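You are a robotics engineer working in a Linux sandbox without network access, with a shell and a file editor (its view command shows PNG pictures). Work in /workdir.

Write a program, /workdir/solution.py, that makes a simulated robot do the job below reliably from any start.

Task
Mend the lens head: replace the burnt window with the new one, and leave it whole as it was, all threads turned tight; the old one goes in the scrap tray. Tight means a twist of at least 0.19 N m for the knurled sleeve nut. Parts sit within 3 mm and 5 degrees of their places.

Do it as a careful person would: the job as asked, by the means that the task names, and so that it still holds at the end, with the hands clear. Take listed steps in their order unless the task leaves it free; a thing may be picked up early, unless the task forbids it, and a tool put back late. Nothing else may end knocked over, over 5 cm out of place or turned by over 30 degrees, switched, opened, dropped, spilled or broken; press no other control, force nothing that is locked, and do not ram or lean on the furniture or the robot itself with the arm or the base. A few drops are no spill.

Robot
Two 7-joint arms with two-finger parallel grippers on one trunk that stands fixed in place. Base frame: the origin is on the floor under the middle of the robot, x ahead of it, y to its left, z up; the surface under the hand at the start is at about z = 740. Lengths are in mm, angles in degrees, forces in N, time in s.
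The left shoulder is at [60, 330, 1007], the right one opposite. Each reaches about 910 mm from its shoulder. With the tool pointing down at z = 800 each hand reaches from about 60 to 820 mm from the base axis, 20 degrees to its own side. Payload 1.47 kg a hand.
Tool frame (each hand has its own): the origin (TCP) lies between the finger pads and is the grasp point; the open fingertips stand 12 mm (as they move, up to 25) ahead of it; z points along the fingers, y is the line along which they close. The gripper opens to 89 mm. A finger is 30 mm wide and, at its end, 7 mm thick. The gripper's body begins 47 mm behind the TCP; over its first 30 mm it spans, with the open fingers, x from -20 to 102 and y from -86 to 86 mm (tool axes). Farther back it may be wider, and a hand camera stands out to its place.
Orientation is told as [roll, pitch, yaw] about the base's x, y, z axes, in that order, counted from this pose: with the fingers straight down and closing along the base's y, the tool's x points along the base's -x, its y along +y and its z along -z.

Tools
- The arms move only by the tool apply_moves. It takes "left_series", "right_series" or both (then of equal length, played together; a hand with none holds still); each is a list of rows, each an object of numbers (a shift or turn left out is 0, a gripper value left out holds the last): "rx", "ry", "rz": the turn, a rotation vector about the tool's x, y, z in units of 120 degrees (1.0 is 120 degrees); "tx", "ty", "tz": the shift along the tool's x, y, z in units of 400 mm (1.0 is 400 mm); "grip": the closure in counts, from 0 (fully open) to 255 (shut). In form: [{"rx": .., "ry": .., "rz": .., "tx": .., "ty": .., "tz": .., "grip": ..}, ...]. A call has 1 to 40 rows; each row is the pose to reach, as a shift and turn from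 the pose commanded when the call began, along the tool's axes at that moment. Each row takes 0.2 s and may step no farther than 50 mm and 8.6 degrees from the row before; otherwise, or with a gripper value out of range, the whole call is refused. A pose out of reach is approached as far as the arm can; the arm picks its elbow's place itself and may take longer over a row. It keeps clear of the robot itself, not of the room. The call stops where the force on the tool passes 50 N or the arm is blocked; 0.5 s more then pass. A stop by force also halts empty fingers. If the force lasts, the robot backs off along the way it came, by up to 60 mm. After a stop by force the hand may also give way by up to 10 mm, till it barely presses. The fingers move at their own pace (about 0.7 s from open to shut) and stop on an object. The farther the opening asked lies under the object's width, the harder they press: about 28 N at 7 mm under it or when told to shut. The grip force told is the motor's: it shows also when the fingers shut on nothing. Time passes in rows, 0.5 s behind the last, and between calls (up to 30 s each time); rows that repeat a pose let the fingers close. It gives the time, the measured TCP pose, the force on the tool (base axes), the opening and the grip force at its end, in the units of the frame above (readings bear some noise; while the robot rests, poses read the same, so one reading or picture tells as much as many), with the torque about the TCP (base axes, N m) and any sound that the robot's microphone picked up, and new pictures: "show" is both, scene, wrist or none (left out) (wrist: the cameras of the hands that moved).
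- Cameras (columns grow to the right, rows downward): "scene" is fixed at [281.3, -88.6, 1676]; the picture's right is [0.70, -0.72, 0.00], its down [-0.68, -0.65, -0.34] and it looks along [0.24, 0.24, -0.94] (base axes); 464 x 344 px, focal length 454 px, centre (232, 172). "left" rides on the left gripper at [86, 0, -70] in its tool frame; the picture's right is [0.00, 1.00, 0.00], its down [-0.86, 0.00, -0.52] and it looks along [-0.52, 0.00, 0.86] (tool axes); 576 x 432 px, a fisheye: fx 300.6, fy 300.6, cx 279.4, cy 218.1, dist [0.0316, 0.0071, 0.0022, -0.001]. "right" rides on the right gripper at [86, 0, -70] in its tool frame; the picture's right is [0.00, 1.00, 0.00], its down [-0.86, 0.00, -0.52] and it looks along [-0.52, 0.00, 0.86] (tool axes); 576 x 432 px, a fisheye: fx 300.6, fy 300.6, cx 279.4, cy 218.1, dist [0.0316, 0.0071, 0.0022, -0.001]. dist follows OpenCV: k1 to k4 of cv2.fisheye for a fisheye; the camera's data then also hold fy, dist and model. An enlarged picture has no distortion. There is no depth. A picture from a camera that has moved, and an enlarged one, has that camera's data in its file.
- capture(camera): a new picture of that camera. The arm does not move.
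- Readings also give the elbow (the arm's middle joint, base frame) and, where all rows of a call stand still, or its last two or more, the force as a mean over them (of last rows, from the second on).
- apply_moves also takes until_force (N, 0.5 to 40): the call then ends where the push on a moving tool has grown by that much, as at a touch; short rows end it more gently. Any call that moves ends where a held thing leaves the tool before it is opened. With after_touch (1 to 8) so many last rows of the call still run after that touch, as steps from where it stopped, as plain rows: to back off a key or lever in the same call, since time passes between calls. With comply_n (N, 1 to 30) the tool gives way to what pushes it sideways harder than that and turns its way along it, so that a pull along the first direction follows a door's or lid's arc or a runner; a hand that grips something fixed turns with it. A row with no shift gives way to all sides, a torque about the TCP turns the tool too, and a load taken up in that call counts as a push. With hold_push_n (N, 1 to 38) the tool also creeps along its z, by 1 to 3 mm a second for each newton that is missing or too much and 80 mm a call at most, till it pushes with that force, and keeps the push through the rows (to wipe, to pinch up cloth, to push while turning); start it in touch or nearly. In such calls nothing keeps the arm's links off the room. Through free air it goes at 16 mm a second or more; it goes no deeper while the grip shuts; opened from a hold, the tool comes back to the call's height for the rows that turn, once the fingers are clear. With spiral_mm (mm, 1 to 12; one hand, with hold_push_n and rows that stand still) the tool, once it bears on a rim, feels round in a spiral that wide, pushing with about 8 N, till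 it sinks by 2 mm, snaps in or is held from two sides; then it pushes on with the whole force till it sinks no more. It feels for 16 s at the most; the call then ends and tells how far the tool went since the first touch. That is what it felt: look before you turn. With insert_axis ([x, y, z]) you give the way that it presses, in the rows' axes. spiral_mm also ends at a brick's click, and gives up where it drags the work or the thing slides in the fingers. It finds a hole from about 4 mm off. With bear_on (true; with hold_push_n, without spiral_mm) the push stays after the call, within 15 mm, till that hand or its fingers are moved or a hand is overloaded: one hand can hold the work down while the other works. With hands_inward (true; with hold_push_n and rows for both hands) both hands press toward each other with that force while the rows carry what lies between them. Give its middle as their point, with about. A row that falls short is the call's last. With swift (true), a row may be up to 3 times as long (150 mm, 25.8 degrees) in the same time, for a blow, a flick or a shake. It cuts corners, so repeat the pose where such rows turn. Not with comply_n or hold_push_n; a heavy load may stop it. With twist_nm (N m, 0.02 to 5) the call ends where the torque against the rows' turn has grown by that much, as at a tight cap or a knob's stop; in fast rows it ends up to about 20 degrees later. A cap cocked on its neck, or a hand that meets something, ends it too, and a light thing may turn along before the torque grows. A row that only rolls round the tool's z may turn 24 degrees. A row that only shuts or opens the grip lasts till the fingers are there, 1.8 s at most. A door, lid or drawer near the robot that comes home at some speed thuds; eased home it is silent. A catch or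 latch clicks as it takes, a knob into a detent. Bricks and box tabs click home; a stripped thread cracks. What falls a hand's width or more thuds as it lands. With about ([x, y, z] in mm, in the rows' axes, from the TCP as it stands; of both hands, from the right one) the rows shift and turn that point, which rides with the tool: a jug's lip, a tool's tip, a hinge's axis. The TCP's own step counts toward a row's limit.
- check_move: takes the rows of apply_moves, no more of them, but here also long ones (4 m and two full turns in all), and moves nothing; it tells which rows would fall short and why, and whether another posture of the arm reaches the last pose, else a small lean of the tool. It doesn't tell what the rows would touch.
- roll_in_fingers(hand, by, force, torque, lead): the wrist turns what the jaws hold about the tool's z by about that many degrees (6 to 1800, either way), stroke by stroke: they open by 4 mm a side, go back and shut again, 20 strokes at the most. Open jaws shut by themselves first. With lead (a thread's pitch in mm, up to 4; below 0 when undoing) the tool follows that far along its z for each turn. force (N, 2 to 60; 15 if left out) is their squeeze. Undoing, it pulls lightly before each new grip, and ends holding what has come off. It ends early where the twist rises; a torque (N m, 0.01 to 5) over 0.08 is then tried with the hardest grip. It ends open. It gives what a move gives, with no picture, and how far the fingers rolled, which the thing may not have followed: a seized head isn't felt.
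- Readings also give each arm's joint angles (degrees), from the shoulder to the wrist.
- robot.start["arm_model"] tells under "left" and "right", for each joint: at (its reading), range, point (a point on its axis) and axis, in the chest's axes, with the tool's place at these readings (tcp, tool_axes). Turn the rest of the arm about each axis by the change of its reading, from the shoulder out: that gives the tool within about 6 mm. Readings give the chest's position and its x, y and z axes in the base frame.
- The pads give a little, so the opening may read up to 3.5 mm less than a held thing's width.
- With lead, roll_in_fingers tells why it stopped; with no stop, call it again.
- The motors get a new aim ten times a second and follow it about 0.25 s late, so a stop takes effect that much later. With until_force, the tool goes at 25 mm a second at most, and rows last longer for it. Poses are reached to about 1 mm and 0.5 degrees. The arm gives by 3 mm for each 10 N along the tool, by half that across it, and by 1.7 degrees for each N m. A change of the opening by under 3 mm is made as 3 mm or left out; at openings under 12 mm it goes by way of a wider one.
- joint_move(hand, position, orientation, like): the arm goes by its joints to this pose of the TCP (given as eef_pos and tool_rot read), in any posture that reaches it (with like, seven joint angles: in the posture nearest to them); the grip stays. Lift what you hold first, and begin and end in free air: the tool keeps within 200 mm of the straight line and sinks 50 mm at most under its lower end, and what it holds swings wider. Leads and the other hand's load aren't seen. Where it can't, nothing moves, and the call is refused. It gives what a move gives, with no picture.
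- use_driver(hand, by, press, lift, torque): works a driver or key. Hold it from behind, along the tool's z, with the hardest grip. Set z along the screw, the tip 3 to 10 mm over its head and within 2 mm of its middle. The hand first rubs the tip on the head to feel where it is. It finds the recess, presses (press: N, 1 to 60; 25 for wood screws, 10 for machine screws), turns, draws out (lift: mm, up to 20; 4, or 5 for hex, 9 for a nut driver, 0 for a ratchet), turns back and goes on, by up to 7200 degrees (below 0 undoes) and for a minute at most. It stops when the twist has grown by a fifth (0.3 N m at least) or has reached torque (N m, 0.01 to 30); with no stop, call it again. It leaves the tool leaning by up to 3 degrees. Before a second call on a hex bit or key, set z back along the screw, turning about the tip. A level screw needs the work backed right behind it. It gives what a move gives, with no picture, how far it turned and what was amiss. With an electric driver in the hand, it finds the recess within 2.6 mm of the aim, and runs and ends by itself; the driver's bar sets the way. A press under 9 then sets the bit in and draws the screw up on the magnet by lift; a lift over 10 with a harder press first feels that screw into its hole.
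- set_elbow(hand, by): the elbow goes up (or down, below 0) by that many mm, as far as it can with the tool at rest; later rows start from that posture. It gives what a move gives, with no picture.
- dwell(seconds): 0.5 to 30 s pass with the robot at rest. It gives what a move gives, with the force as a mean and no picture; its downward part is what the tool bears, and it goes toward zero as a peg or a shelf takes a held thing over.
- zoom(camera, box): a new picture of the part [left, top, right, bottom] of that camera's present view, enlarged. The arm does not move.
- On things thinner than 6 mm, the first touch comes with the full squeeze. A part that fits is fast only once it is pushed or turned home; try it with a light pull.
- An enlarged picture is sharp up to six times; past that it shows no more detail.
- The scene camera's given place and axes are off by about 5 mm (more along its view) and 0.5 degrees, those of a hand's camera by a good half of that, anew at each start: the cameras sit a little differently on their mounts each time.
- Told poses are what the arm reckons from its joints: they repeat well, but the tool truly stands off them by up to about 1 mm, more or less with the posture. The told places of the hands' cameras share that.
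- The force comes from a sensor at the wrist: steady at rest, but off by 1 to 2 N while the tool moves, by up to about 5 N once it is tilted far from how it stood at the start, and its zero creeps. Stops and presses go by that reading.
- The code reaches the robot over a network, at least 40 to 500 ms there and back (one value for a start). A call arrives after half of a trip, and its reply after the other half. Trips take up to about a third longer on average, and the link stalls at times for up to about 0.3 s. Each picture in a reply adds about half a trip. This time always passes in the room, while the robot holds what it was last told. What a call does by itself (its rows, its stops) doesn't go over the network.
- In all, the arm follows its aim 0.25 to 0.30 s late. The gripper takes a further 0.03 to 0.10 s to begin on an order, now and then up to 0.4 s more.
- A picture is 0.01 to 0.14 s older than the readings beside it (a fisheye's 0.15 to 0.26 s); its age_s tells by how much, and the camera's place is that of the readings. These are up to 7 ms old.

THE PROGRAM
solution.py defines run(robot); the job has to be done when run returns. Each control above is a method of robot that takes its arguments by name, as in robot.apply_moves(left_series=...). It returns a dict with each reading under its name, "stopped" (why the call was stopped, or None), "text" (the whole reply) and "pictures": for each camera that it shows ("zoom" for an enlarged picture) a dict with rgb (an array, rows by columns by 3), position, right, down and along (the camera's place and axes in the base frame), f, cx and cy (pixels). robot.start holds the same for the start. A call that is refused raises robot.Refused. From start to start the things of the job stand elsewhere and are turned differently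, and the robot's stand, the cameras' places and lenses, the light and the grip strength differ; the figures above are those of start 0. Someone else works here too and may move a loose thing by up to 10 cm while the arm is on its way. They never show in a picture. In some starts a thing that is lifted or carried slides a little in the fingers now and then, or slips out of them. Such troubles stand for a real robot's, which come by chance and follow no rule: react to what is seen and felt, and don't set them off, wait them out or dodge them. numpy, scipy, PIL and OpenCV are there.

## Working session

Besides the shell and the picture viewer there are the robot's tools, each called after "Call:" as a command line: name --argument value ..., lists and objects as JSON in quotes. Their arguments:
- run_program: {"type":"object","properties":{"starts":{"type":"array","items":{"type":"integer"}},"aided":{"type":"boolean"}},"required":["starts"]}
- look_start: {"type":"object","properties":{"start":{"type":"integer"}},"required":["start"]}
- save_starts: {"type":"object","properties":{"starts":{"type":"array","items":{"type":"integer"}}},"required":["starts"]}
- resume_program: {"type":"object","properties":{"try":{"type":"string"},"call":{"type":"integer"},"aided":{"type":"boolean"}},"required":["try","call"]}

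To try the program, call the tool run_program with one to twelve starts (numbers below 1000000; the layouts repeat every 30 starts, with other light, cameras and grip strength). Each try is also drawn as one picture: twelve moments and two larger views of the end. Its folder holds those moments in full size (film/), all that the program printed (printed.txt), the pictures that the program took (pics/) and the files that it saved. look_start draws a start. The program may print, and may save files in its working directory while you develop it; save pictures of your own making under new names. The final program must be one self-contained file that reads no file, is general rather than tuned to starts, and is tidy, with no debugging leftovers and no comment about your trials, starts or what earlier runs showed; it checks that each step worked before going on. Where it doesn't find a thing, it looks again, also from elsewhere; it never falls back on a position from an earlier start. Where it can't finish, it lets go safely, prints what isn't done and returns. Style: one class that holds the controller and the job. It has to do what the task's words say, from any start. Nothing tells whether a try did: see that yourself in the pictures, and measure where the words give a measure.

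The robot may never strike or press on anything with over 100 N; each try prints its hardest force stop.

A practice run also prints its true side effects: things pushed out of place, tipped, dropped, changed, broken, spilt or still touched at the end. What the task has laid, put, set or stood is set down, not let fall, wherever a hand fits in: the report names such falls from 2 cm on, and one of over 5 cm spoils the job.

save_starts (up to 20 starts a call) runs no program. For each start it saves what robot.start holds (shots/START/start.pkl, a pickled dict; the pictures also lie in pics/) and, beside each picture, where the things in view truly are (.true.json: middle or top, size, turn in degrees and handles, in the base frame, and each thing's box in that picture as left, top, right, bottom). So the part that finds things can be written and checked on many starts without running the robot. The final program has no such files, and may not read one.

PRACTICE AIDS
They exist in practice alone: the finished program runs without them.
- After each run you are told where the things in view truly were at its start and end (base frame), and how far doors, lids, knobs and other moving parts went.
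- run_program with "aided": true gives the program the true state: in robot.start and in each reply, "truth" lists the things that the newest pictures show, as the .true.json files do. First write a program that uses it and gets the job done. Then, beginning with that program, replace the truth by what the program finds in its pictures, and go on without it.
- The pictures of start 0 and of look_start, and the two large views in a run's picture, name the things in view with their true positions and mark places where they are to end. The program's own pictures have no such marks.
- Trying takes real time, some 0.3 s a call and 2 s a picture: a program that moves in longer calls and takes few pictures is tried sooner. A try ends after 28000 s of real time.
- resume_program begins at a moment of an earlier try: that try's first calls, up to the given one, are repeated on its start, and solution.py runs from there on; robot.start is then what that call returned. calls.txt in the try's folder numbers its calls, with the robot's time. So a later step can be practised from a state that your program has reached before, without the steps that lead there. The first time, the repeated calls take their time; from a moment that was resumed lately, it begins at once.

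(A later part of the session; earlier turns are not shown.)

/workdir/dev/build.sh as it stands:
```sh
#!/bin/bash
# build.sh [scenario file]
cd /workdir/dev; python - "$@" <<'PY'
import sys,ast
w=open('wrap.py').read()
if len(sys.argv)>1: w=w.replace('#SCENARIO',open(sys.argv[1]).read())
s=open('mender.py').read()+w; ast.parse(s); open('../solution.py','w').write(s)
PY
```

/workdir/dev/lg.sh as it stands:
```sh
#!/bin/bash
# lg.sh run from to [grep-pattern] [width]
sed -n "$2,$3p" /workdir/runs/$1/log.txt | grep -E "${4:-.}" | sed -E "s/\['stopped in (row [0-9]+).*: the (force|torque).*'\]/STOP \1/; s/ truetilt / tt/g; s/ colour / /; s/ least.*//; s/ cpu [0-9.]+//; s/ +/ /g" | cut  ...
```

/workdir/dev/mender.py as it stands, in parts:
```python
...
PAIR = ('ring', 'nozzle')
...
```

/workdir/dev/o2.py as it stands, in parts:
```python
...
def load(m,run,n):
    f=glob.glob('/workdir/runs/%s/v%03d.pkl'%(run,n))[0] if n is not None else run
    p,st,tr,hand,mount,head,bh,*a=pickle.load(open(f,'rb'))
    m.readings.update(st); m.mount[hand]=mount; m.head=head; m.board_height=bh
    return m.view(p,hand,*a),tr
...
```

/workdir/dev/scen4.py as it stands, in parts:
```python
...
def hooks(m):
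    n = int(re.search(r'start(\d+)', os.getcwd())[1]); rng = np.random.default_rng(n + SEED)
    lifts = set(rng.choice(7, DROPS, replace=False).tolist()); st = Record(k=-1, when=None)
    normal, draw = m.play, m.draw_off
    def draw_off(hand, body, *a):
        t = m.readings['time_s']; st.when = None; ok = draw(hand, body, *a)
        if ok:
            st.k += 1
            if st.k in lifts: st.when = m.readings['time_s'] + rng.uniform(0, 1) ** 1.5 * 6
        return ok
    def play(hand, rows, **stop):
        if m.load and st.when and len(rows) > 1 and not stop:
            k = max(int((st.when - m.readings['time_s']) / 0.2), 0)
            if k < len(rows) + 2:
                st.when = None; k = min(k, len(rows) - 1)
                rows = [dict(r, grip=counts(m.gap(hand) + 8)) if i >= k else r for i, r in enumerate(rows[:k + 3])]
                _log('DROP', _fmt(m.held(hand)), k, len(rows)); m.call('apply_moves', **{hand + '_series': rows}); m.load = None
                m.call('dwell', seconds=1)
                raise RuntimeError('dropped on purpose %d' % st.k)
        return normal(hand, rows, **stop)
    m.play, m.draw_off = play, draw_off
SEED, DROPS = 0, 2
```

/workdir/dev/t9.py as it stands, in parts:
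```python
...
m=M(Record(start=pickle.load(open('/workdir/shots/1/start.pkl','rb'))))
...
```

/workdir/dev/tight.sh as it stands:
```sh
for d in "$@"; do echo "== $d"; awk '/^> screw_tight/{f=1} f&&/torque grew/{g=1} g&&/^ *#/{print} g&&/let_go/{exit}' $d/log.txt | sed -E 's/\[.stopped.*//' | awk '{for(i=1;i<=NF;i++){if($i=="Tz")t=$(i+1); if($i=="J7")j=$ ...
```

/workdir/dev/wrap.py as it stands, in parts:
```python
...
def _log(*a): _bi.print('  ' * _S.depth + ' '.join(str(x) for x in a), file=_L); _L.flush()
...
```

Call:
run_program --starts '[63,64,65,66,67,68,69,70,71,72,73,74]' --aided true

```text
start 63: the program ran to its end; ended at 420 s after 294 calls; force stops 0; side effects: none; picture: runs/020_start63/film.png
truly, at the start (base frame, mm): new window middle [382.0, -245.0, 761.0], turned 125.0 degrees; copper nozzle middle [417.0, 30.0, 868.0], turned -90.0 degrees; knurled sleeve nut middle [417.0, 30.0, 840.0], turned -90.0 degrees; scrap tray top [427.0, 275.0, 756.0], turned -90.0 degrees; scrap tray middle [427.0, 275.0, 766.0], turned -90.0 degrees; lens head middle [417.0, 30.0, 791.0], turned -90.0 degrees; teal kit board middle [382.0, 30.0, 746.0], turned -90.0 degrees; lens head leaflet middle [713.0, 37.0, 873.0], turned -73.0 degrees
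truly, at the end (base frame, mm): copper nozzle middle [417.0, 31.0, 868.0], turned -89.0 degrees; knurled sleeve nut middle [417.0, 30.0, 840.0], turned -75.0 degrees; burnt window middle [429.0, 274.0, 765.0], turned 78.0 degrees; scrap tray top [427.0, 275.0, 756.0], turned -90.0 degrees; scrap tray middle [427.0, 275.0, 766.0], turned -90.0 degrees; blue t-shirt middle [593.0, -471.0, 786.0], its own corners (two of the hem, then the upper outer ends) [[636.0, -373.0, 742.0], [617.0, -405.0, 741.0], [553.0, -374.0, 771.0], [567.0, -375.0, 744.0]], the middle of its top edge [572.0, -530.0, 819.0], 12% lying open
Taking stock again: dropped on purpose 2
Taking stock again: dropped on purpose 3
The lens head is mended.

start 64: the program ran to its end; ended at 400 s after 268 calls; force stops 0; side effects: none; picture: runs/020_start64/film.png
truly, at the start (base frame, mm): new window middle [412.0, -224.0, 761.0], turned 103.0 degrees; copper nozzle middle [467.0, 30.0, 868.0], turned -90.0 degrees; knurled sleeve nut middle [467.0, 30.0, 840.0], turned -90.0 degrees; scrap tray top [477.0, 275.0, 756.0], turned -90.0 degrees; lens head middle [467.0, 30.0, 791.0], turned -90.0 degrees; teal kit board middle [432.0, 30.0, 746.0], turned -90.0 degrees; scrap tray middle [477.0, 275.0, 766.0], turned -90.0 degrees
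truly, at the end (base frame, mm): copper nozzle middle [468.0, 30.0, 868.0], turned -90.0 degrees; knurled sleeve nut middle [467.0, 30.0, 840.0], turned -73.0 degrees; burnt window middle [477.0, 273.0, 765.0], turned -88.0 degrees; scrap tray top [477.0, 275.0, 756.0], turned -90.0 degrees; scrap tray middle [477.0, 275.0, 766.0], turned -90.0 degrees; blue t-shirt middle [643.0, -471.0, 786.0], its own corners (two of the hem, then the upper outer ends) [[686.0, -373.0, 742.0], [668.0, -405.0, 741.0], [604.0, -374.0, 771.0], [618.0, -375.0, 744.0]], the middle of its top edge [622.0, -529.0, 819.0], 12% lying open
Taking stock again: dropped on purpose 3
Taking stock again: dropped on purpose 6
The lens head is mended.

start 65: the program ran to its end; ended at 459 s after 290 calls; force stops 0; side effects: none; picture: runs/020_start65/film.png
truly, at the start (base frame, mm): new window middle [373.0, -126.0, 761.0], turned -142.0 degrees; copper nozzle middle [417.0, 30.0, 868.0], turned -90.0 degrees; knurled sleeve nut middle [417.0, 30.0, 840.0], turned -90.0 degrees; scrap tray top [427.0, 275.0, 756.0], turned -90.0 degrees; scrap tray middle [427.0, 275.0, 766.0], turned -90.0 degrees; lens head middle [417.0, 30.0, 791.0], turned -90.0 degrees; teal kit board middle [382.0, 30.0, 746.0], turned -90.0 degrees; lens head leaflet middle [654.0, 32.0, 873.0], turned -100.0 degrees
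truly, at the end (base frame, mm): copper nozzle middle [416.0, 31.0, 868.0], turned -86.0 degrees; knurled sleeve nut middle [416.0, 30.0, 840.0], turned -47.0 degrees; burnt window middle [428.0, 274.0, 765.0], turned -86.0 degrees; scrap tray top [427.0, 275.0, 756.0], turned -90.0 degrees; scrap tray middle [427.0, 275.0, 766.0], turned -90.0 degrees; blue t-shirt middle [593.0, -471.0, 786.0], its own corners (two of the hem, then the upper outer ends) [[636.0, -373.0, 742.0], [617.0, -405.0, 741.0], [553.0, -374.0, 771.0], [567.0, -375.0, 744.0]], the middle of its top edge [572.0, -530.0, 819.0], 12% lying open
Taking stock again: dropped on purpose 0
Taking stock again: dropped on purpose 1
The lens head is mended.

start 66: the program ran to its end; ended at 667 s after 362 calls; force stops 0; side effects: none; picture: runs/020_start66/film.png
truly, at the start (base frame, mm): new window middle [641.0, -246.0, 761.0], turned 45.0 degrees; copper nozzle middle [567.0, -20.0, 868.0], turned -90.0 degrees; knurled sleeve nut middle [567.0, -20.0, 840.0], turned -90.0 degrees; scrap tray top [577.0, 225.0, 756.0], turned -90.0 degrees; scrap tray middle [577.0, 225.0, 766.0], turned -90.0 degrees; lens head middle [567.0, -20.0, 791.0], turned -90.0 degrees; teal kit board middle [532.0, -20.0, 746.0], turned -90.0 degrees
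truly, at the end (base frame, mm): copper nozzle middle [567.0, -20.0, 868.0], turned -90.0 degrees; knurled sleeve nut middle [567.0, -20.0, 840.0], turned 172.0 degrees; burnt window middle [578.0, 224.0, 765.0], turned -89.0 degrees; scrap tray top [577.0, 225.0, 756.0], turned -90.0 degrees; scrap tray middle [577.0, 225.0, 766.0], turned -90.0 degrees
Taking stock again: dropped on purpose 5
Taking stock again: dropped on purpose 6
Taking stock again: the right hand was stopped: stopped in row 6 (right hand): the held thing left the tool; t
Taking stock again: the sleeve nut is not where it was
Taking stock again: the right hand was stopped: stopped in row 5 (right hand): the held thing left the tool; t
The lens head is mended.

start 67: the program ran to its end; ended at 510 s after 305 calls; force stops 0; side effects: none; picture: runs/020_start67/film.png
truly, at the start (base frame, mm): new window middle [530.0, -222.0, 761.0], turned -99.0 degrees; copper nozzle middle [517.0, -120.0, 868.0], turned -90.0 degrees; knurled sleeve nut middle [517.0, -120.0, 840.0], turned -90.0 degrees; scrap tray top [527.0, 125.0, 756.0], turned -90.0 degrees; scrap tray middle [527.0, 125.0, 766.0], turned -90.0 degrees; lens head middle [517.0, -120.0, 791.0], turned -90.0 degrees; teal kit board middle [482.0, -120.0, 746.0], turned -90.0 degrees
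truly, at the end (base frame, mm): copper nozzle middle [518.0, -120.0, 868.0], turned -120.0 degrees; knurled sleeve nut middle [517.0, -120.0, 840.0], turned -68.0 degrees; burnt window middle [527.0, 126.0, 765.0], turned 116.0 degrees; scrap tray top [527.0, 125.0, 756.0], turned -90.0 degrees; lens head middle [517.0, -120.0, 791.0], turned -90.0 degrees; teal kit board middle [482.0, -120.0, 746.0], turned -90.0 degrees; scrap tray middle [527.0, 125.0, 766.0], turned -90.0 degrees
Taking stock again: dropped on purpose 2
Taking stock again: dropped on purpose 4
Taking stock again: the new window is not where it was
The lens head is mended.

start 68: the program ran to its end; ended at 491 s after 252 calls; force stops 0; side effects: none; picture: runs/020_start68/film.png
truly, at the start (base frame, mm): new window middle [468.0, -295.0, 761.0], turned 48.0 degrees; copper nozzle middle [517.0, -70.0, 868.0], turned -90.0 degrees; knurled sleeve nut middle [517.0, -70.0, 840.0], turned -90.0 degrees; scrap tray top [527.0, 175.0, 756.0], turned -90.0 degrees; lens head middle [517.0, -70.0, 791.0], turned -90.0 degrees; scrap tray middle [527.0, 175.0, 766.0], turned -90.0 degrees; teal kit board middle [482.0, -70.0, 746.0], turned -90.0 degrees; lens head leaflet middle [781.0, -126.0, 873.0], turned -104.0 degrees
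truly, at the end (base frame, mm): copper nozzle middle [517.0, -71.0, 868.0], turned -121.0 degrees; knurled sleeve nut middle [517.0, -70.0, 840.0], turned -39.0 degrees; burnt window middle [528.0, 174.0, 765.0], turned -83.0 degrees; scrap tray top [527.0, 175.0, 756.0], turned -90.0 degrees; scrap tray middle [527.0, 175.0, 766.0], turned -90.0 degrees
Taking stock again: dropped on purpose 2
Taking stock again: dropped on purpose 3
The lens head is mended.

start 69: the program ran to its end; ended at 554 s after 379 calls; force stops 0; side effects: none; picture: runs/020_start69/film.png
truly, at the start (base frame, mm): new window middle [508.0, -240.0, 761.0], turned -125.0 degrees; copper nozzle middle [567.0, -20.0, 868.0], turned -90.0 degrees; knurled sleeve nut middle [567.0, -20.0, 840.0], turned -90.0 degrees; scrap tray top [577.0, 225.0, 756.0], turned -90.0 degrees; scrap tray middle [577.0, 225.0, 766.0], turned -90.0 degrees; lens head middle [567.0, -20.0, 791.0], turned -90.0 degrees; teal kit board middle [532.0, -20.0, 746.0], turned -90.0 degrees
truly, at the end (base frame, mm): copper nozzle middle [567.0, -20.0, 868.0], turned -90.0 degrees; knurled sleeve nut middle [567.0, -20.0, 840.0], turned -40.0 degrees; burnt window middle [577.0, 225.0, 765.0], turned -90.0 degrees; scrap tray top [577.0, 225.0, 756.0], turned -90.0 degrees; scrap tray middle [577.0, 225.0, 766.0], turned -90.0 degrees
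Taking stock again: dropped on purpose 0
Taking stock again: the right hand was stopped: stopped in row 6 (right hand): the held thing left the tool; t
Taking stock again: dropped on purpose 4
Taking stock again: the right hand finds no way to take the new window
The lens head is mended.

start 70: the program ran to its end; ended at 511 s after 292 calls; force stops 0; side effects: none; picture: runs/020_start70/film.png
truly, at the start (base frame, mm): new window middle [493.0, -86.0, 761.0], turned 121.0 degrees; copper nozzle middle [517.0, 80.0, 868.0], turned -90.0 degrees; knurled sleeve nut middle [517.0, 80.0, 840.0], turned -90.0 degrees; scrap tray top [527.0, 325.0, 756.0], turned -90.0 degrees; lens head middle [517.0, 80.0, 791.0], turned -90.0 degrees; scrap tray middle [527.0, 325.0, 766.0], turned -90.0 degrees; teal kit board middle [482.0, 80.0, 746.0], turned -90.0 degrees; lens head leaflet middle [777.0, 21.0, 873.0], turned -87.0 degrees
truly, at the end (base frame, mm): air ring middle [517.0, 80.0, 847.0], turned -90.0 degrees; copper nozzle middle [517.0, 80.0, 868.0], turned -90.0 degrees; knurled sleeve nut middle [517.0, 80.0, 840.0], turned -65.0 degrees; burnt window middle [528.0, 324.0, 765.0], turned -67.0 degrees; scrap tray top [527.0, 325.0, 756.0], turned -90.0 degrees; scrap tray middle [527.0, 325.0, 766.0], turned -90.0 degrees
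Taking stock again: dropped on purpose 2
Taking stock again: dropped on purpose 3
The lens head is mended.

start 71: the program ran to its end; ended at 457 s after 293 calls; force stops 0; side effects: none; picture: runs/020_start71/film.png
truly, at the start (base frame, mm): new window middle [487.0, -205.0, 761.0], turned 18.0 degrees; copper nozzle middle [517.0, -70.0, 868.0], turned -90.0 degrees; knurled sleeve nut middle [517.0, -70.0, 840.0], turned -90.0 degrees; scrap tray top [527.0, 175.0, 756.0], turned -90.0 degrees; scrap tray middle [527.0, 175.0, 766.0], turned -90.0 degrees; lens head middle [517.0, -70.0, 791.0], turned -90.0 degrees; teal kit board middle [482.0, -70.0, 746.0], turned -90.0 degrees
truly, at the end (base frame, mm): copper nozzle middle [516.0, -71.0, 868.0], turned -90.0 degrees; knurled sleeve nut middle [517.0, -70.0, 840.0], turned -143.0 degrees; burnt window middle [529.0, 174.0, 765.0], turned -90.0 degrees; scrap tray top [527.0, 175.0, 756.0], turned -90.0 degrees; scrap tray middle [527.0, 175.0, 766.0], turned -90.0 degrees
Taking stock again: the right hand was stopped: stopped in row 6 (right hand): the held thing left the tool; t
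Taking stock again: dropped on purpose 1
Taking stock again: dropped on purpose 5
The lens head is mended.

start 72: the program ran to its end; ended at 642 s after 397 calls; force stops 0; side effects: none; picture: runs/020_start72/film.png
truly, at the start (base frame, mm): new window middle [506.0, -263.0, 761.0], turned -161.0 degrees; copper nozzle middle [567.0, -20.0, 868.0], turned -90.0 degrees; knurled sleeve nut middle [567.0, -20.0, 840.0], turned -90.0 degrees; scrap tray top [577.0, 225.0, 756.0], turned -90.0 degrees; scrap tray middle [577.0, 225.0, 766.0], turned -90.0 degrees; lens head middle [567.0, -20.0, 791.0], turned -90.0 degrees; teal kit board middle [532.0, -20.0, 746.0], turned -90.0 degrees
truly, at the end (base frame, mm): new window middle [567.0, -20.0, 834.0], turned -156.0 degrees; air ring middle [567.0, -20.0, 847.0], turned -90.0 degrees; copper nozzle middle [567.0, -20.0, 868.0], turned -90.0 degrees; knurled sleeve nut middle [567.0, -20.0, 840.0], turned -145.0 degrees; burnt window middle [577.0, 223.0, 765.0], turned -88.0 degrees; scrap tray top [577.0, 225.0, 756.0], turned -90.0 degrees; scrap tray middle [577.0, 225.0, 766.0], turned -90.0 degrees
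Taking stock again: the new window is not where it was
Taking stock again: dropped on purpose 5
Taking stock again: dropped on purpose 6
Taking stock again: the sleeve nut is not where it was
The lens head is mended.

start 73: the program ran to its end; ended at 531 s after 282 calls; force stops 0; side effects: none; picture: runs/020_start73/film.png
truly, at the start (base frame, mm): new window middle [435.0, -159.0, 761.0], turned -77.0 degrees; copper nozzle middle [517.0, -20.0, 868.0], turned -90.0 degrees; knurled sleeve nut middle [517.0, -20.0, 840.0], turned -90.0 degrees; scrap tray top [527.0, 225.0, 756.0], turned -90.0 degrees; scrap tray middle [527.0, 225.0, 766.0], turned -90.0 degrees; lens head middle [517.0, -20.0, 791.0], turned -90.0 degrees; teal kit board middle [482.0, -20.0, 746.0], turned -90.0 degrees; lens head leaflet middle [766.0, 3.0, 873.0], turned -97.0 degrees
truly, at the end (base frame, mm): copper nozzle middle [518.0, -20.0, 868.0], turned -110.0 degrees; knurled sleeve nut middle [517.0, -20.0, 840.0], turned -93.0 degrees; burnt window middle [527.0, 224.0, 765.0], turned -90.0 degrees; scrap tray top [527.0, 225.0, 756.0], turned -90.0 degrees; scrap tray middle [527.0, 225.0, 766.0], turned -90.0 degrees
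Taking stock again: the new window is not where it was
Taking stock again: dropped on purpose 3
Taking stock again: dropped on purpose 4
The lens head is mended.

start 74: the program ran to its end; ended at 347 s after 238 calls; force stops 0; side effects: none; picture: runs/020_start74/film.png
truly, at the start (base frame, mm): new window middle [412.0, -381.0, 761.0], turned -46.0 degrees; copper nozzle middle [467.0, -120.0, 868.0], turned -90.0 degrees; knurled sleeve nut middle [467.0, -120.0, 840.0], turned -90.0 degrees; scrap tray top [477.0, 125.0, 756.0], turned -90.0 degrees; scrap tray middle [477.0, 125.0, 766.0], turned -90.0 degrees; lens head middle [467.0, -120.0, 791.0], turned -90.0 degrees; teal kit board middle [432.0, -120.0, 746.0], turned -90.0 degrees; lens head leaflet middle [754.0, -105.0, 873.0], turned -84.0 degrees
truly, at the end (base frame, mm): air ring middle [467.0, -120.0, 847.0], turned -90.0 degrees; copper nozzle middle [467.0, -120.0, 868.0], turned -90.0 degrees; knurled sleeve nut middle [467.0, -120.0, 840.0], turned -70.0 degrees; burnt window middle [477.0, 125.0, 765.0], turned -90.0 degrees; scrap tray top [477.0, 125.0, 756.0], turned -90.0 degrees; lens head middle [467.0, -120.0, 791.0], turned -90.0 degrees; scrap tray middle [477.0, 125.0, 766.0], turned -90.0 degrees; teal kit board middle [432.0, -120.0, 746.0], turned -90.0 degrees
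Taking stock again: dropped on purpose 1
The lens head is mended.
```

```bash
cd /workdir; ls pics | head -50; ls runs/001* runs/002* -d; cat runs/020_start74/printed.txt; dev/tight.sh runs/020_* runs/019_* | paste - - | cut -c1-200
```

```text
a.png
scenes.png
show.png
show2.png
runs/002_start1
Taking stock again: dropped on purpose 1
The lens head is mended.ls: cannot access 'runs/001*': No such file or directory
bash: dev/tight.sh: Permission denied
```

```bash
cd /workdir; sh dev/tight.sh runs/020_* runs/019_* | paste - - | cut -c1-200; ls -d runs/00* | head -30; ls runs/002_start1 runs/002_start1/pics | head -40
```

```text
== runs/020_start63	-0.23@76.9 0.21@77.9 0.26@79.9 0.27@81.9 0.28@83.6 0.32@85.5 
== runs/020_start64	-0.18@80.6 0.23@81.7 0.24@83.4 0.25@85.4 0.31@87.2 
== runs/020_start65	-0.09@75.1 0.27@76.0 0.3@78.2 
== runs/020_start66	-0.19@76.2 0.21@77.2 0.22@79.1 0.24@81.0 0.27@82.8 0.31@84.5 
== runs/020_start67	-0.19@80.8 0.23@81.9 0.25@83.8 0.27@85.7 0.3@87.5 
== runs/020_start68	-0.22@78.1 0.22@79.1 0.24@81.0 0.25@82.9 0.29@84.9 0.32@86.6 
== runs/020_start69	-0.19@81.9 0.18@83.2 0.19@84.9 0.23@86.8 0.26@88.7 0.27@90.4 0.31@92.3 
== runs/020_start70	-0.18@83.8 0.21@84.9 0.22@86.8 0.25@88.7 0.28@90.7 0.31@92.3 
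== runs/020_start71	-0.21@79.8 0.21@80.9 0.23@82.4 0.26@84.4 0.27@86.4 0.29@88.2 0.3@90.0 
== runs/020_start72	-0.21@79.1 0.22@80.4 0.21@82.4 0.26@84.2 0.28@86.1 0.3@87.8 
== runs/020_start73	-0.18@82.6 0.24@83.6 0.26@85.4 0.3@87.3 
== runs/020_start74	-0.21@73.2 0.2@74.4 0.22@76.3 0.24@78.1 0.28@80.2 0.31@82.1 
== runs/019_start12	
== runs/019_start15	-0.2@78.4 0.23@79.5 0.23@81.0 0.27@83.2 0.31@84.9 
== runs/019_start2	-0.23@81.3 0.24@82.4 0.24@84.4 0.28@86.2 0.29@88.1 
== runs/019_start3	-0.22@79.2 0.21@80.2 0.22@82.2 0.24@83.8 0.28@85.6 
== runs/019_start36	-0.19@76.9 0.23@78.0 0.25@80.0 0.29@81.9 
== runs/019_start38	-0.17@77.8 0.29@78.7 0.3@80.5 
== runs/019_start39	-0.18@80.7 0.22@82.1 0.23@84.0 0.26@85.7 0.29@87.5 0.29@89.5 0.33@91.6 
== runs/019_start41	-0.12@82.4 0.31@83.6 
== runs/019_start42	-0.21@76.2 0.23@77.2 0.23@79.2 0.28@80.9 0.29@82.8 
== runs/019_start45	
== runs/019_start46	-0.2@87.1 0.2@88.2 0.22@90.2 0.26@91.8 0.27@93.6 0.31@95.4 
== runs/019_start47	-0.14@86.3 0.18@88.1 0.2@89.6 0.22@91.6 0.24@93.5 0.28@95.3 0.3@97.0 
runs/002_start1
runs/003_start9
runs/004_start1
runs/005_start1
runs/006_start1
runs/007_start1
runs/008_start1
runs/009_start2
runs/009_start3
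runs/009_start6
runs/002_start1:
pics

runs/002_start1/pics:
000_left.json
000_left.png
000_right.json
000_right.png
000_scene.json
000_scene.png
```

```bash
cd /workdir; for d in runs/003_start9 runs/004_start1 runs/005_start1; do echo $d; ls $d $d/pics | tr '\n' ' ' | cut -c1-900; echo; done
```

```text
runs/003_start9
runs/003_start9: calls.txt film film.png head.png pics printed.txt s1.png s2.png s3.png sheet.png solution.py win.png  runs/003_start9/pics: 000_left.json 000_left.png 000_right.json 000_right.png 000_scene.json 000_scene.png 001_zoom.json 001_zoom.png 002_zoom.json 002_zoom.png 003_zoom.json 003_zoom.png 004_zoom.json 004_zoom.png 005_zoom.json 005_zoom.png 006_zoom.json 006_zoom.png 

runs/004_start1
runs/004_start1: a.pkl a.png a_z.pkl a_z.png b.pkl b.png b_z.pkl b_z.png c.pkl c.png calls.txt d.pkl d.png d_z.pkl d_z.png e.pkl e.png e_z.pkl e_z.png film film.png pics printed.txt solution.py  runs/004_start1/pics: 000_left.json 000_left.png 000_right.json 000_right.png 000_scene.json 000_scene.png 003_right.json 003_right.png 004_zoom.json 004_zoom.png 006_right.json 006_right.png 007_zoom.json 007_zoom.png 010_right.json 010_right.png 013_right.json 013_right.png 014_zoom.json 014_zoom.png 018_right.json 018_right.png 019_zoom.json 019_zoom.png 

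runs/005_start1
runs/005_start1: a.pkl a.png b0.pkl b0.png b1.pkl b1.png b2.pkl b2.png calls.txt film film.png pics printed.txt solution.py  runs/005_start1/pics: 000_left.json 000_left.png 000_right.json 000_right.png 000_scene.json 000_scene.png 035_right.json 035_right.png 038_right.json 038_right.png 041_right.json 041_right.png 044_right.json 044_right.png 
```

View /workdir/runs/003_start9/sheet.png

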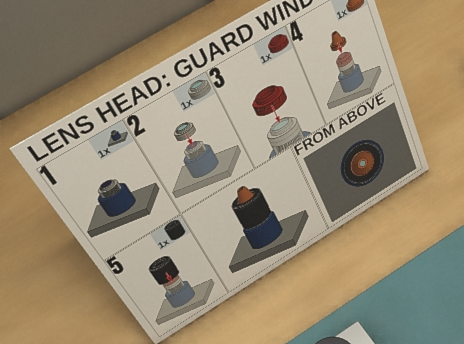

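```bash
cd /workdir; for r in "020_start66:nut is not where" "020_start69:finds no way" "020_start72:nut is not where"; do d=${r%%:*}; n=$(grep -n "${r#*:}" runs/$d/log.txt | head -1 | cut -d: -f1); echo "=== $d"; dev/lg.sh $d $((n-22)) $((n)) '' 190 | grep -v reaches; done
```

```text
=== 020_start66
 recognise view60 <nut [453.4 -48.7 752.9] tilt 0.1 hd -133 m 0.81 err [-0.6 2.3 0.9] tt0> True
 < identify = <nut [453.4 -48.7 752.9] tilt 0.1 hd -133 m 0.81 err [-0.6 2.3 0.9] tt0>
stack ('body', 'neck', 'new', 'ring', 'nozzle') askew None head [566.2 -18.5 752.2] loose (<burnt [577.4 223.4 755.8] tilt 0.1 hd -130 m 0.92 err [-0.7 -0.6 -0.2] tt0>, <nut [453.4 -48.7 752
> fit_on (nut)
 > make_room (<nut [453.4 -48.7 752.9] tilt 0.1 hd -133 m 0.81 err [-0.6 2.3 0.9] tt0>)
 < plan_grasp (right, <nut [453.4 -48.7 752.9] tilt 0.1 hd -133 m 0.81 err [-0.6 2.3 0.9] tt0>) = grasp(yaw -75 pitch 0->0 end False depth 12 open 70 cost 6)
 < make_room = right
 > pick (right, <nut [453.4 -48.7 752.9] tilt 0.1 hd -133 m 0.81 err [-0.6 2.3 0.9] tt0>)
 > line_up (right, <nut [453.4 -48.7 752.9] tilt 0.1 hd -133 m 0.81 err [-0.6 2.3 0.9] tt0>)
 < plan_grasp (right, <nut [453.4 -48.7 752.9] tilt 0.1 hd -133 m 0.81 err [-0.6 2.3 0.9] tt0>) = grasp(yaw -75 pitch 0->0 end False depth 12 open 70 cost 6)
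 #260 459.0 r 4 [556.2, -18.6, 1022.0] [0.0, -0.1, -75.1] F [-0.1, -0.4, 0.5] Tz 0.02 gap 70.0 J7 -87.7 el 1240 
 #261 460.9 r 5 [453.1, -48.5, 933.3] [0.1, 0.0, -75.0] F [0.0, -0.4, 0.4] Tz -0.01 gap 70.0 J7 -76.8 el 1291 
 #262 462.4 r 3 [453.7, -49.1, 852.3] [0.0, -0.1, -75.0] F [0.1, -0.1, 0.7] Tz 0.0 gap 70.0 J7 -85.4 el 1273 nut [ 474 -109 778] t1
 > behold (right, <nut [453.4 -48.7 752.9] tilt 0.1 hd -133 m 0.81 err [-20.6 60.3 0.9] tt1>, ())
 recognise view61 <nut [443.3 -51.9 770.6] tilt 2.8 hd -19 m 0.17 err [-28.5 56.7 18.6] tt0> True
 recognise view62 <nut [467.7 -57.1 787.9] tilt 10.0 hd -91 m 0.27 err [-5.4 47.5 35.9] tt0> True
 > identify (view63, nut, [453.4 -48.7 778.4], 752.9, (<body+neck+new+ring+nozzle [566.2 -18.5 752.2] tilt 0.0 hd 0 m 0.00>, <burnt [577.4 223.4 755.8] tilt 0.1 hd -130 m 0.92 err [-0.7 -0.6
 recognise view63 <nut [445.3 -59.3 814.8] tilt 179.8 hd -71 m 0.15 err [-27.7 49.6 62.8] tt0> True
 recognise view63 <nut [466.1 -41. 762.1] tilt 84.8 hd 180 m 0.59 err [-32.3 68. 10.1] tt0> False
 recognise view63 <nut [466.1 -41. 762.1] tilt 84.8 hd 180 m 0.59 err [-32.3 68. 10.1] tt0> False
PRINT Taking stock again: the sleeve nut is not where it was
=== 020_start69
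 > put_by (<new [429.9 41. 758.8] tilt 32.2 hd 5 m 0.65 err [-4.1 -1.5 6.8] tt0>)
 > make_room (<new [429.9 41. 758.8] tilt 32.2 hd 5 m 0.65 err [-4.1 -1.5 6.8] tt0>)
 < plan_grasp (right, <new [429.9 41. 758.8] tilt 32.2 hd 5 m 0.65 err [-4.1 -1.5 6.8] tt0>) = grasp(yaw 9 pitch 0->-25 end False depth 12 open 57 cost 15)
 < plan_grasp (right, <new [429.9 41. 758.8] tilt 32.2 hd 5 m 0.65 err [-4.1 -1.5 6.8] tt0>) = grasp(yaw 9 pitch 0->-25 end False depth 12 open 57 cost 15)
 < make_room = right
 > pick (right, <new [429.9 41. 758.8] tilt 32.2 hd 5 m 0.65 err [-4.1 -1.5 6.8] tt0>)
 > line_up (right, <new [429.9 41. 758.8] tilt 32.2 hd 5 m 0.65 err [-4.1 -1.5 6.8] tt0>)
 < plan_grasp (right, <new [429.9 41. 758.8] tilt 32.2 hd 5 m 0.65 err [-4.1 -1.5 6.8] tt0>) = grasp(yaw 9 pitch 0->-25 end False depth 12 open 57 cost 15)
 #236 353.3 r 2 [432.3, 44.1, 877.0] [-0.2, 65.2, 169.5] F [0.2, -0.1, -1.0] Tz -0.07 gap 54.7 J7 121.1 el 1183 
 #237 355.9 r 10 [431.7, 44.1, 878.4] [0.1, 0.1, 169.9] F [0.0, -0.2, 0.0] Tz -0.01 gap 54.7 J7 45.0 el 1268 
 #238 358.6 r 10 [431.6, 44.3, 878.2] [0.1, 0.2, 9.2] F [0.4, -0.7, 0.2] Tz -0.02 gap 54.7 J7 -146.6 el 1273 
 #239 359.6 r 2 [443.3, 43.2, 878.0] [-0.4, 0.0, 9.1] F [0.0, -0.4, -0.1] Tz -0.01 gap 54.7 J7 -147.2 el 1269 
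 #240 360.9 r 3 [442.7, 42.6, 827.8] [0.2, 0.0, 9.1] F [0.1, -0.3, 0.1] Tz 0.0 gap 54.7 J7 -148.2 el 1258 
 #241 362.3 r 1 g91 [442.6, 42.6, 827.8] [0.2, 0.0, 9.1] F [0.1, -0.6, 0.2] Tz -0.01 gap 58.1 J7 -148.2 el 1258 
 > behold (right, <new [429.9 41. 758.8] tilt 32.2 hd 5 m 0.65 err [-4.1 -1.5 6.8] tt0>, ())
 recognise view69 <new [428.7 41.4 754.2] tilt 30.9 hd 7 m 0.49 err [-5.4 -1. 2.2] tt0> True
 recognise view70 <new [441. 47.2 735.2] tilt 13.8 hd -19 m 0.70 err [ 4.2 3.4 -16.8] tt0> True
 < behold = <new [441. 47.2 739.2] tilt 13.8 hd -19 m 0.70 err [ 4.2 3.4 -12.8] tt0>
 < plan_grasp (right, <new [441. 47.2 739.2] tilt 13.8 hd -19 m 0.70 err [ 4.2 3.4 -12.8] tt0>) = None
PRINT Taking stock again: the right hand finds no way to take the new window
=== 020_start72
 < free_place (right, -25) = ([453. -51. 751.4], R(yaw -45 pitch -25.0))
 #316 509.8 r 8 [496.1, -51.3, 950.8] [-0.2, -0.1, 2.3] F [0.2, 0.2, -1.4] Tz -0.01 gap 52.1 J7 -154.3 el 1284 nut [492 -52 939] t67
 #317 511.2 r 4 [496.0, -51.5, 950.7] [-0.2, -0.1, -44.7] F [0.0, 0.2, -1.7] Tz 0.0 gap 52.1 J7 -108.9 el 1283 nut [493 -49 939] t67
 #318 512.8 r 5 [451.3, -49.1, 950.9] [0.2, -25.0, -45.3] F [0.1, 0.4, -1.4] Tz -0.03 gap 52.1 J7 -76.1 el 1296 nut [452 -50 939] t43
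 #319 514.8 r 7 [451.7, -49.4, 833.5] [0.2, -25.0, -45.4] F [-0.1, 0.3, -1.1] Tz -0.01 gap 52.1 J7 -73.6 el 1274 nut [453 -50 821] t43
 > check_load (right)
 recognise view106 <nut [441.9 -39. 802.3] tilt 42.6 hd -46 m 0.77 err [ 0.9 -1.4 0.1] tt43> True
 load [26.1 0.3 22.3] [-53. -0.3]
 > set_down (right, [453. -51. 751.4], R(yaw -45 pitch -25.0))
 #321 516.1 r 2 [450.5, -48.4, 834.2] [-0.4, -24.8, -44.6] F [-0.1, 0.5, -1.0] Tz -0.02 gap 52.1 J7 -74.4 el 1274 nut [451 -49 822] t43
 #322 518.1 r 7 [451.4, -48.8, 805.3] [-0.4, -24.8, -44.6] F [-0.2, 0.3, -1.6] Tz -0.01 gap 52.1 J7 -73.9 el 1264 nut [452 -50 793] t43
 #323 519.7 r 8 [450.6, -48.9, 800.5] [-0.3, -24.8, -44.7] F [-0.2, 0.6, 0.1] Tz -0.03 gap 52.1 J7 -73.6 el 1262 STOP row 5 nut [452 -50 788] t43
 > let_go (right)
 #324 520.6 r 1 g62 [450.6, -48.9, 800.6] [-0.3, -24.8, -44.7] F [-0.1, 0.6, 0.3] Tz -0.03 gap 67.6 J7 -73.6 el 1262 nut [435 -33 777] t0
 #325 522.7 r 7 [450.7, -48.7, 887.7] [-0.3, -24.8, -44.7] F [-0.1, 0.5, -0.3] Tz -0.02 gap 67.6 J7 -74.9 el 1288 
 > behold (right, <nut [440.5 -38.7 769.3] tilt 42.8 hd -45 m 0.00>)
 recognise view107 <nut [435.5 -36.9 771.3] tilt 42.6 hd -46 m 0.18 err [ 12.5 -16.3 19.3] tt0> True
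 recognise view108 <nut [445.3 -29.5 749.8] tilt 53.4 hd -53 m 0.32 err [ 22.6 -12.9 -2.2] tt0> True
 > identify (view109, nut, [452.7 -50.9 788.1], 751.1, (<body+neck+new+ring+nozzle [568.1 -21.6 751.4] tilt 0.0 hd 0 m 0.00>, <burnt [577.3 221.5 755.3] tilt 0.2 hd -79 m 0.92 err [ 0.3 -1.6
 recognise view109 <nut [440.2 -38.1 745.9] tilt 0.6 hd 177 m 0.51 err [ 5. -5.1 -6.1] tt0> True
 recognise view109 <nut [419.7 -58. 776.4] tilt 90.0 hd 29 m 0.39 err [ 7. -12.7 24.4] tt0> True
 recognise view109 <nut [454.1 -44.3 760.9] tilt 44.9 hd -0 m 0.51 err [ 37. -11.3 8.9] tt0> True
PRINT Taking stock again: the sleeve nut is not where it was
```

```bash
cd /workdir/dev; cat scen4.py > scen5.py; python - <<'EOF'
s=open('scen5.py').read()
s=s.replace("""SEED, DROPS = 0, 2
""","""    if n >= 90:
        names = ['unscrew', 'put_by', 'scrap', 'lower_onto_head', 'screw_tight', 'scrap']; name = names[n % 6]; f = getattr(m, name); todo = [1]
        def g(*a):
            if todo and (name != 'lower_onto_head' or m.load.parts == PAIR):
                todo.pop(); d = np.array([rng.uniform(-30, 30), rng.choice([-1, 1]) * rng.uniform(40, 90), 0]); _log('SHIFT', name, d)
                if n % 6 == 5: m.tray.floor = m.tray.floor + d
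                else: m.head = m.head + d; m.top.foot = m.top.foot + d
            return f(*a)
        setattr(m, name, g)
SEED = 1
""").replace("rng.choice(7, DROPS,","rng.choice(8, 3 if n < 90 else 1,")
open('scen5.py','w').write(s)
EOF
./build.sh scen5.py
```

```text
(no output)
```

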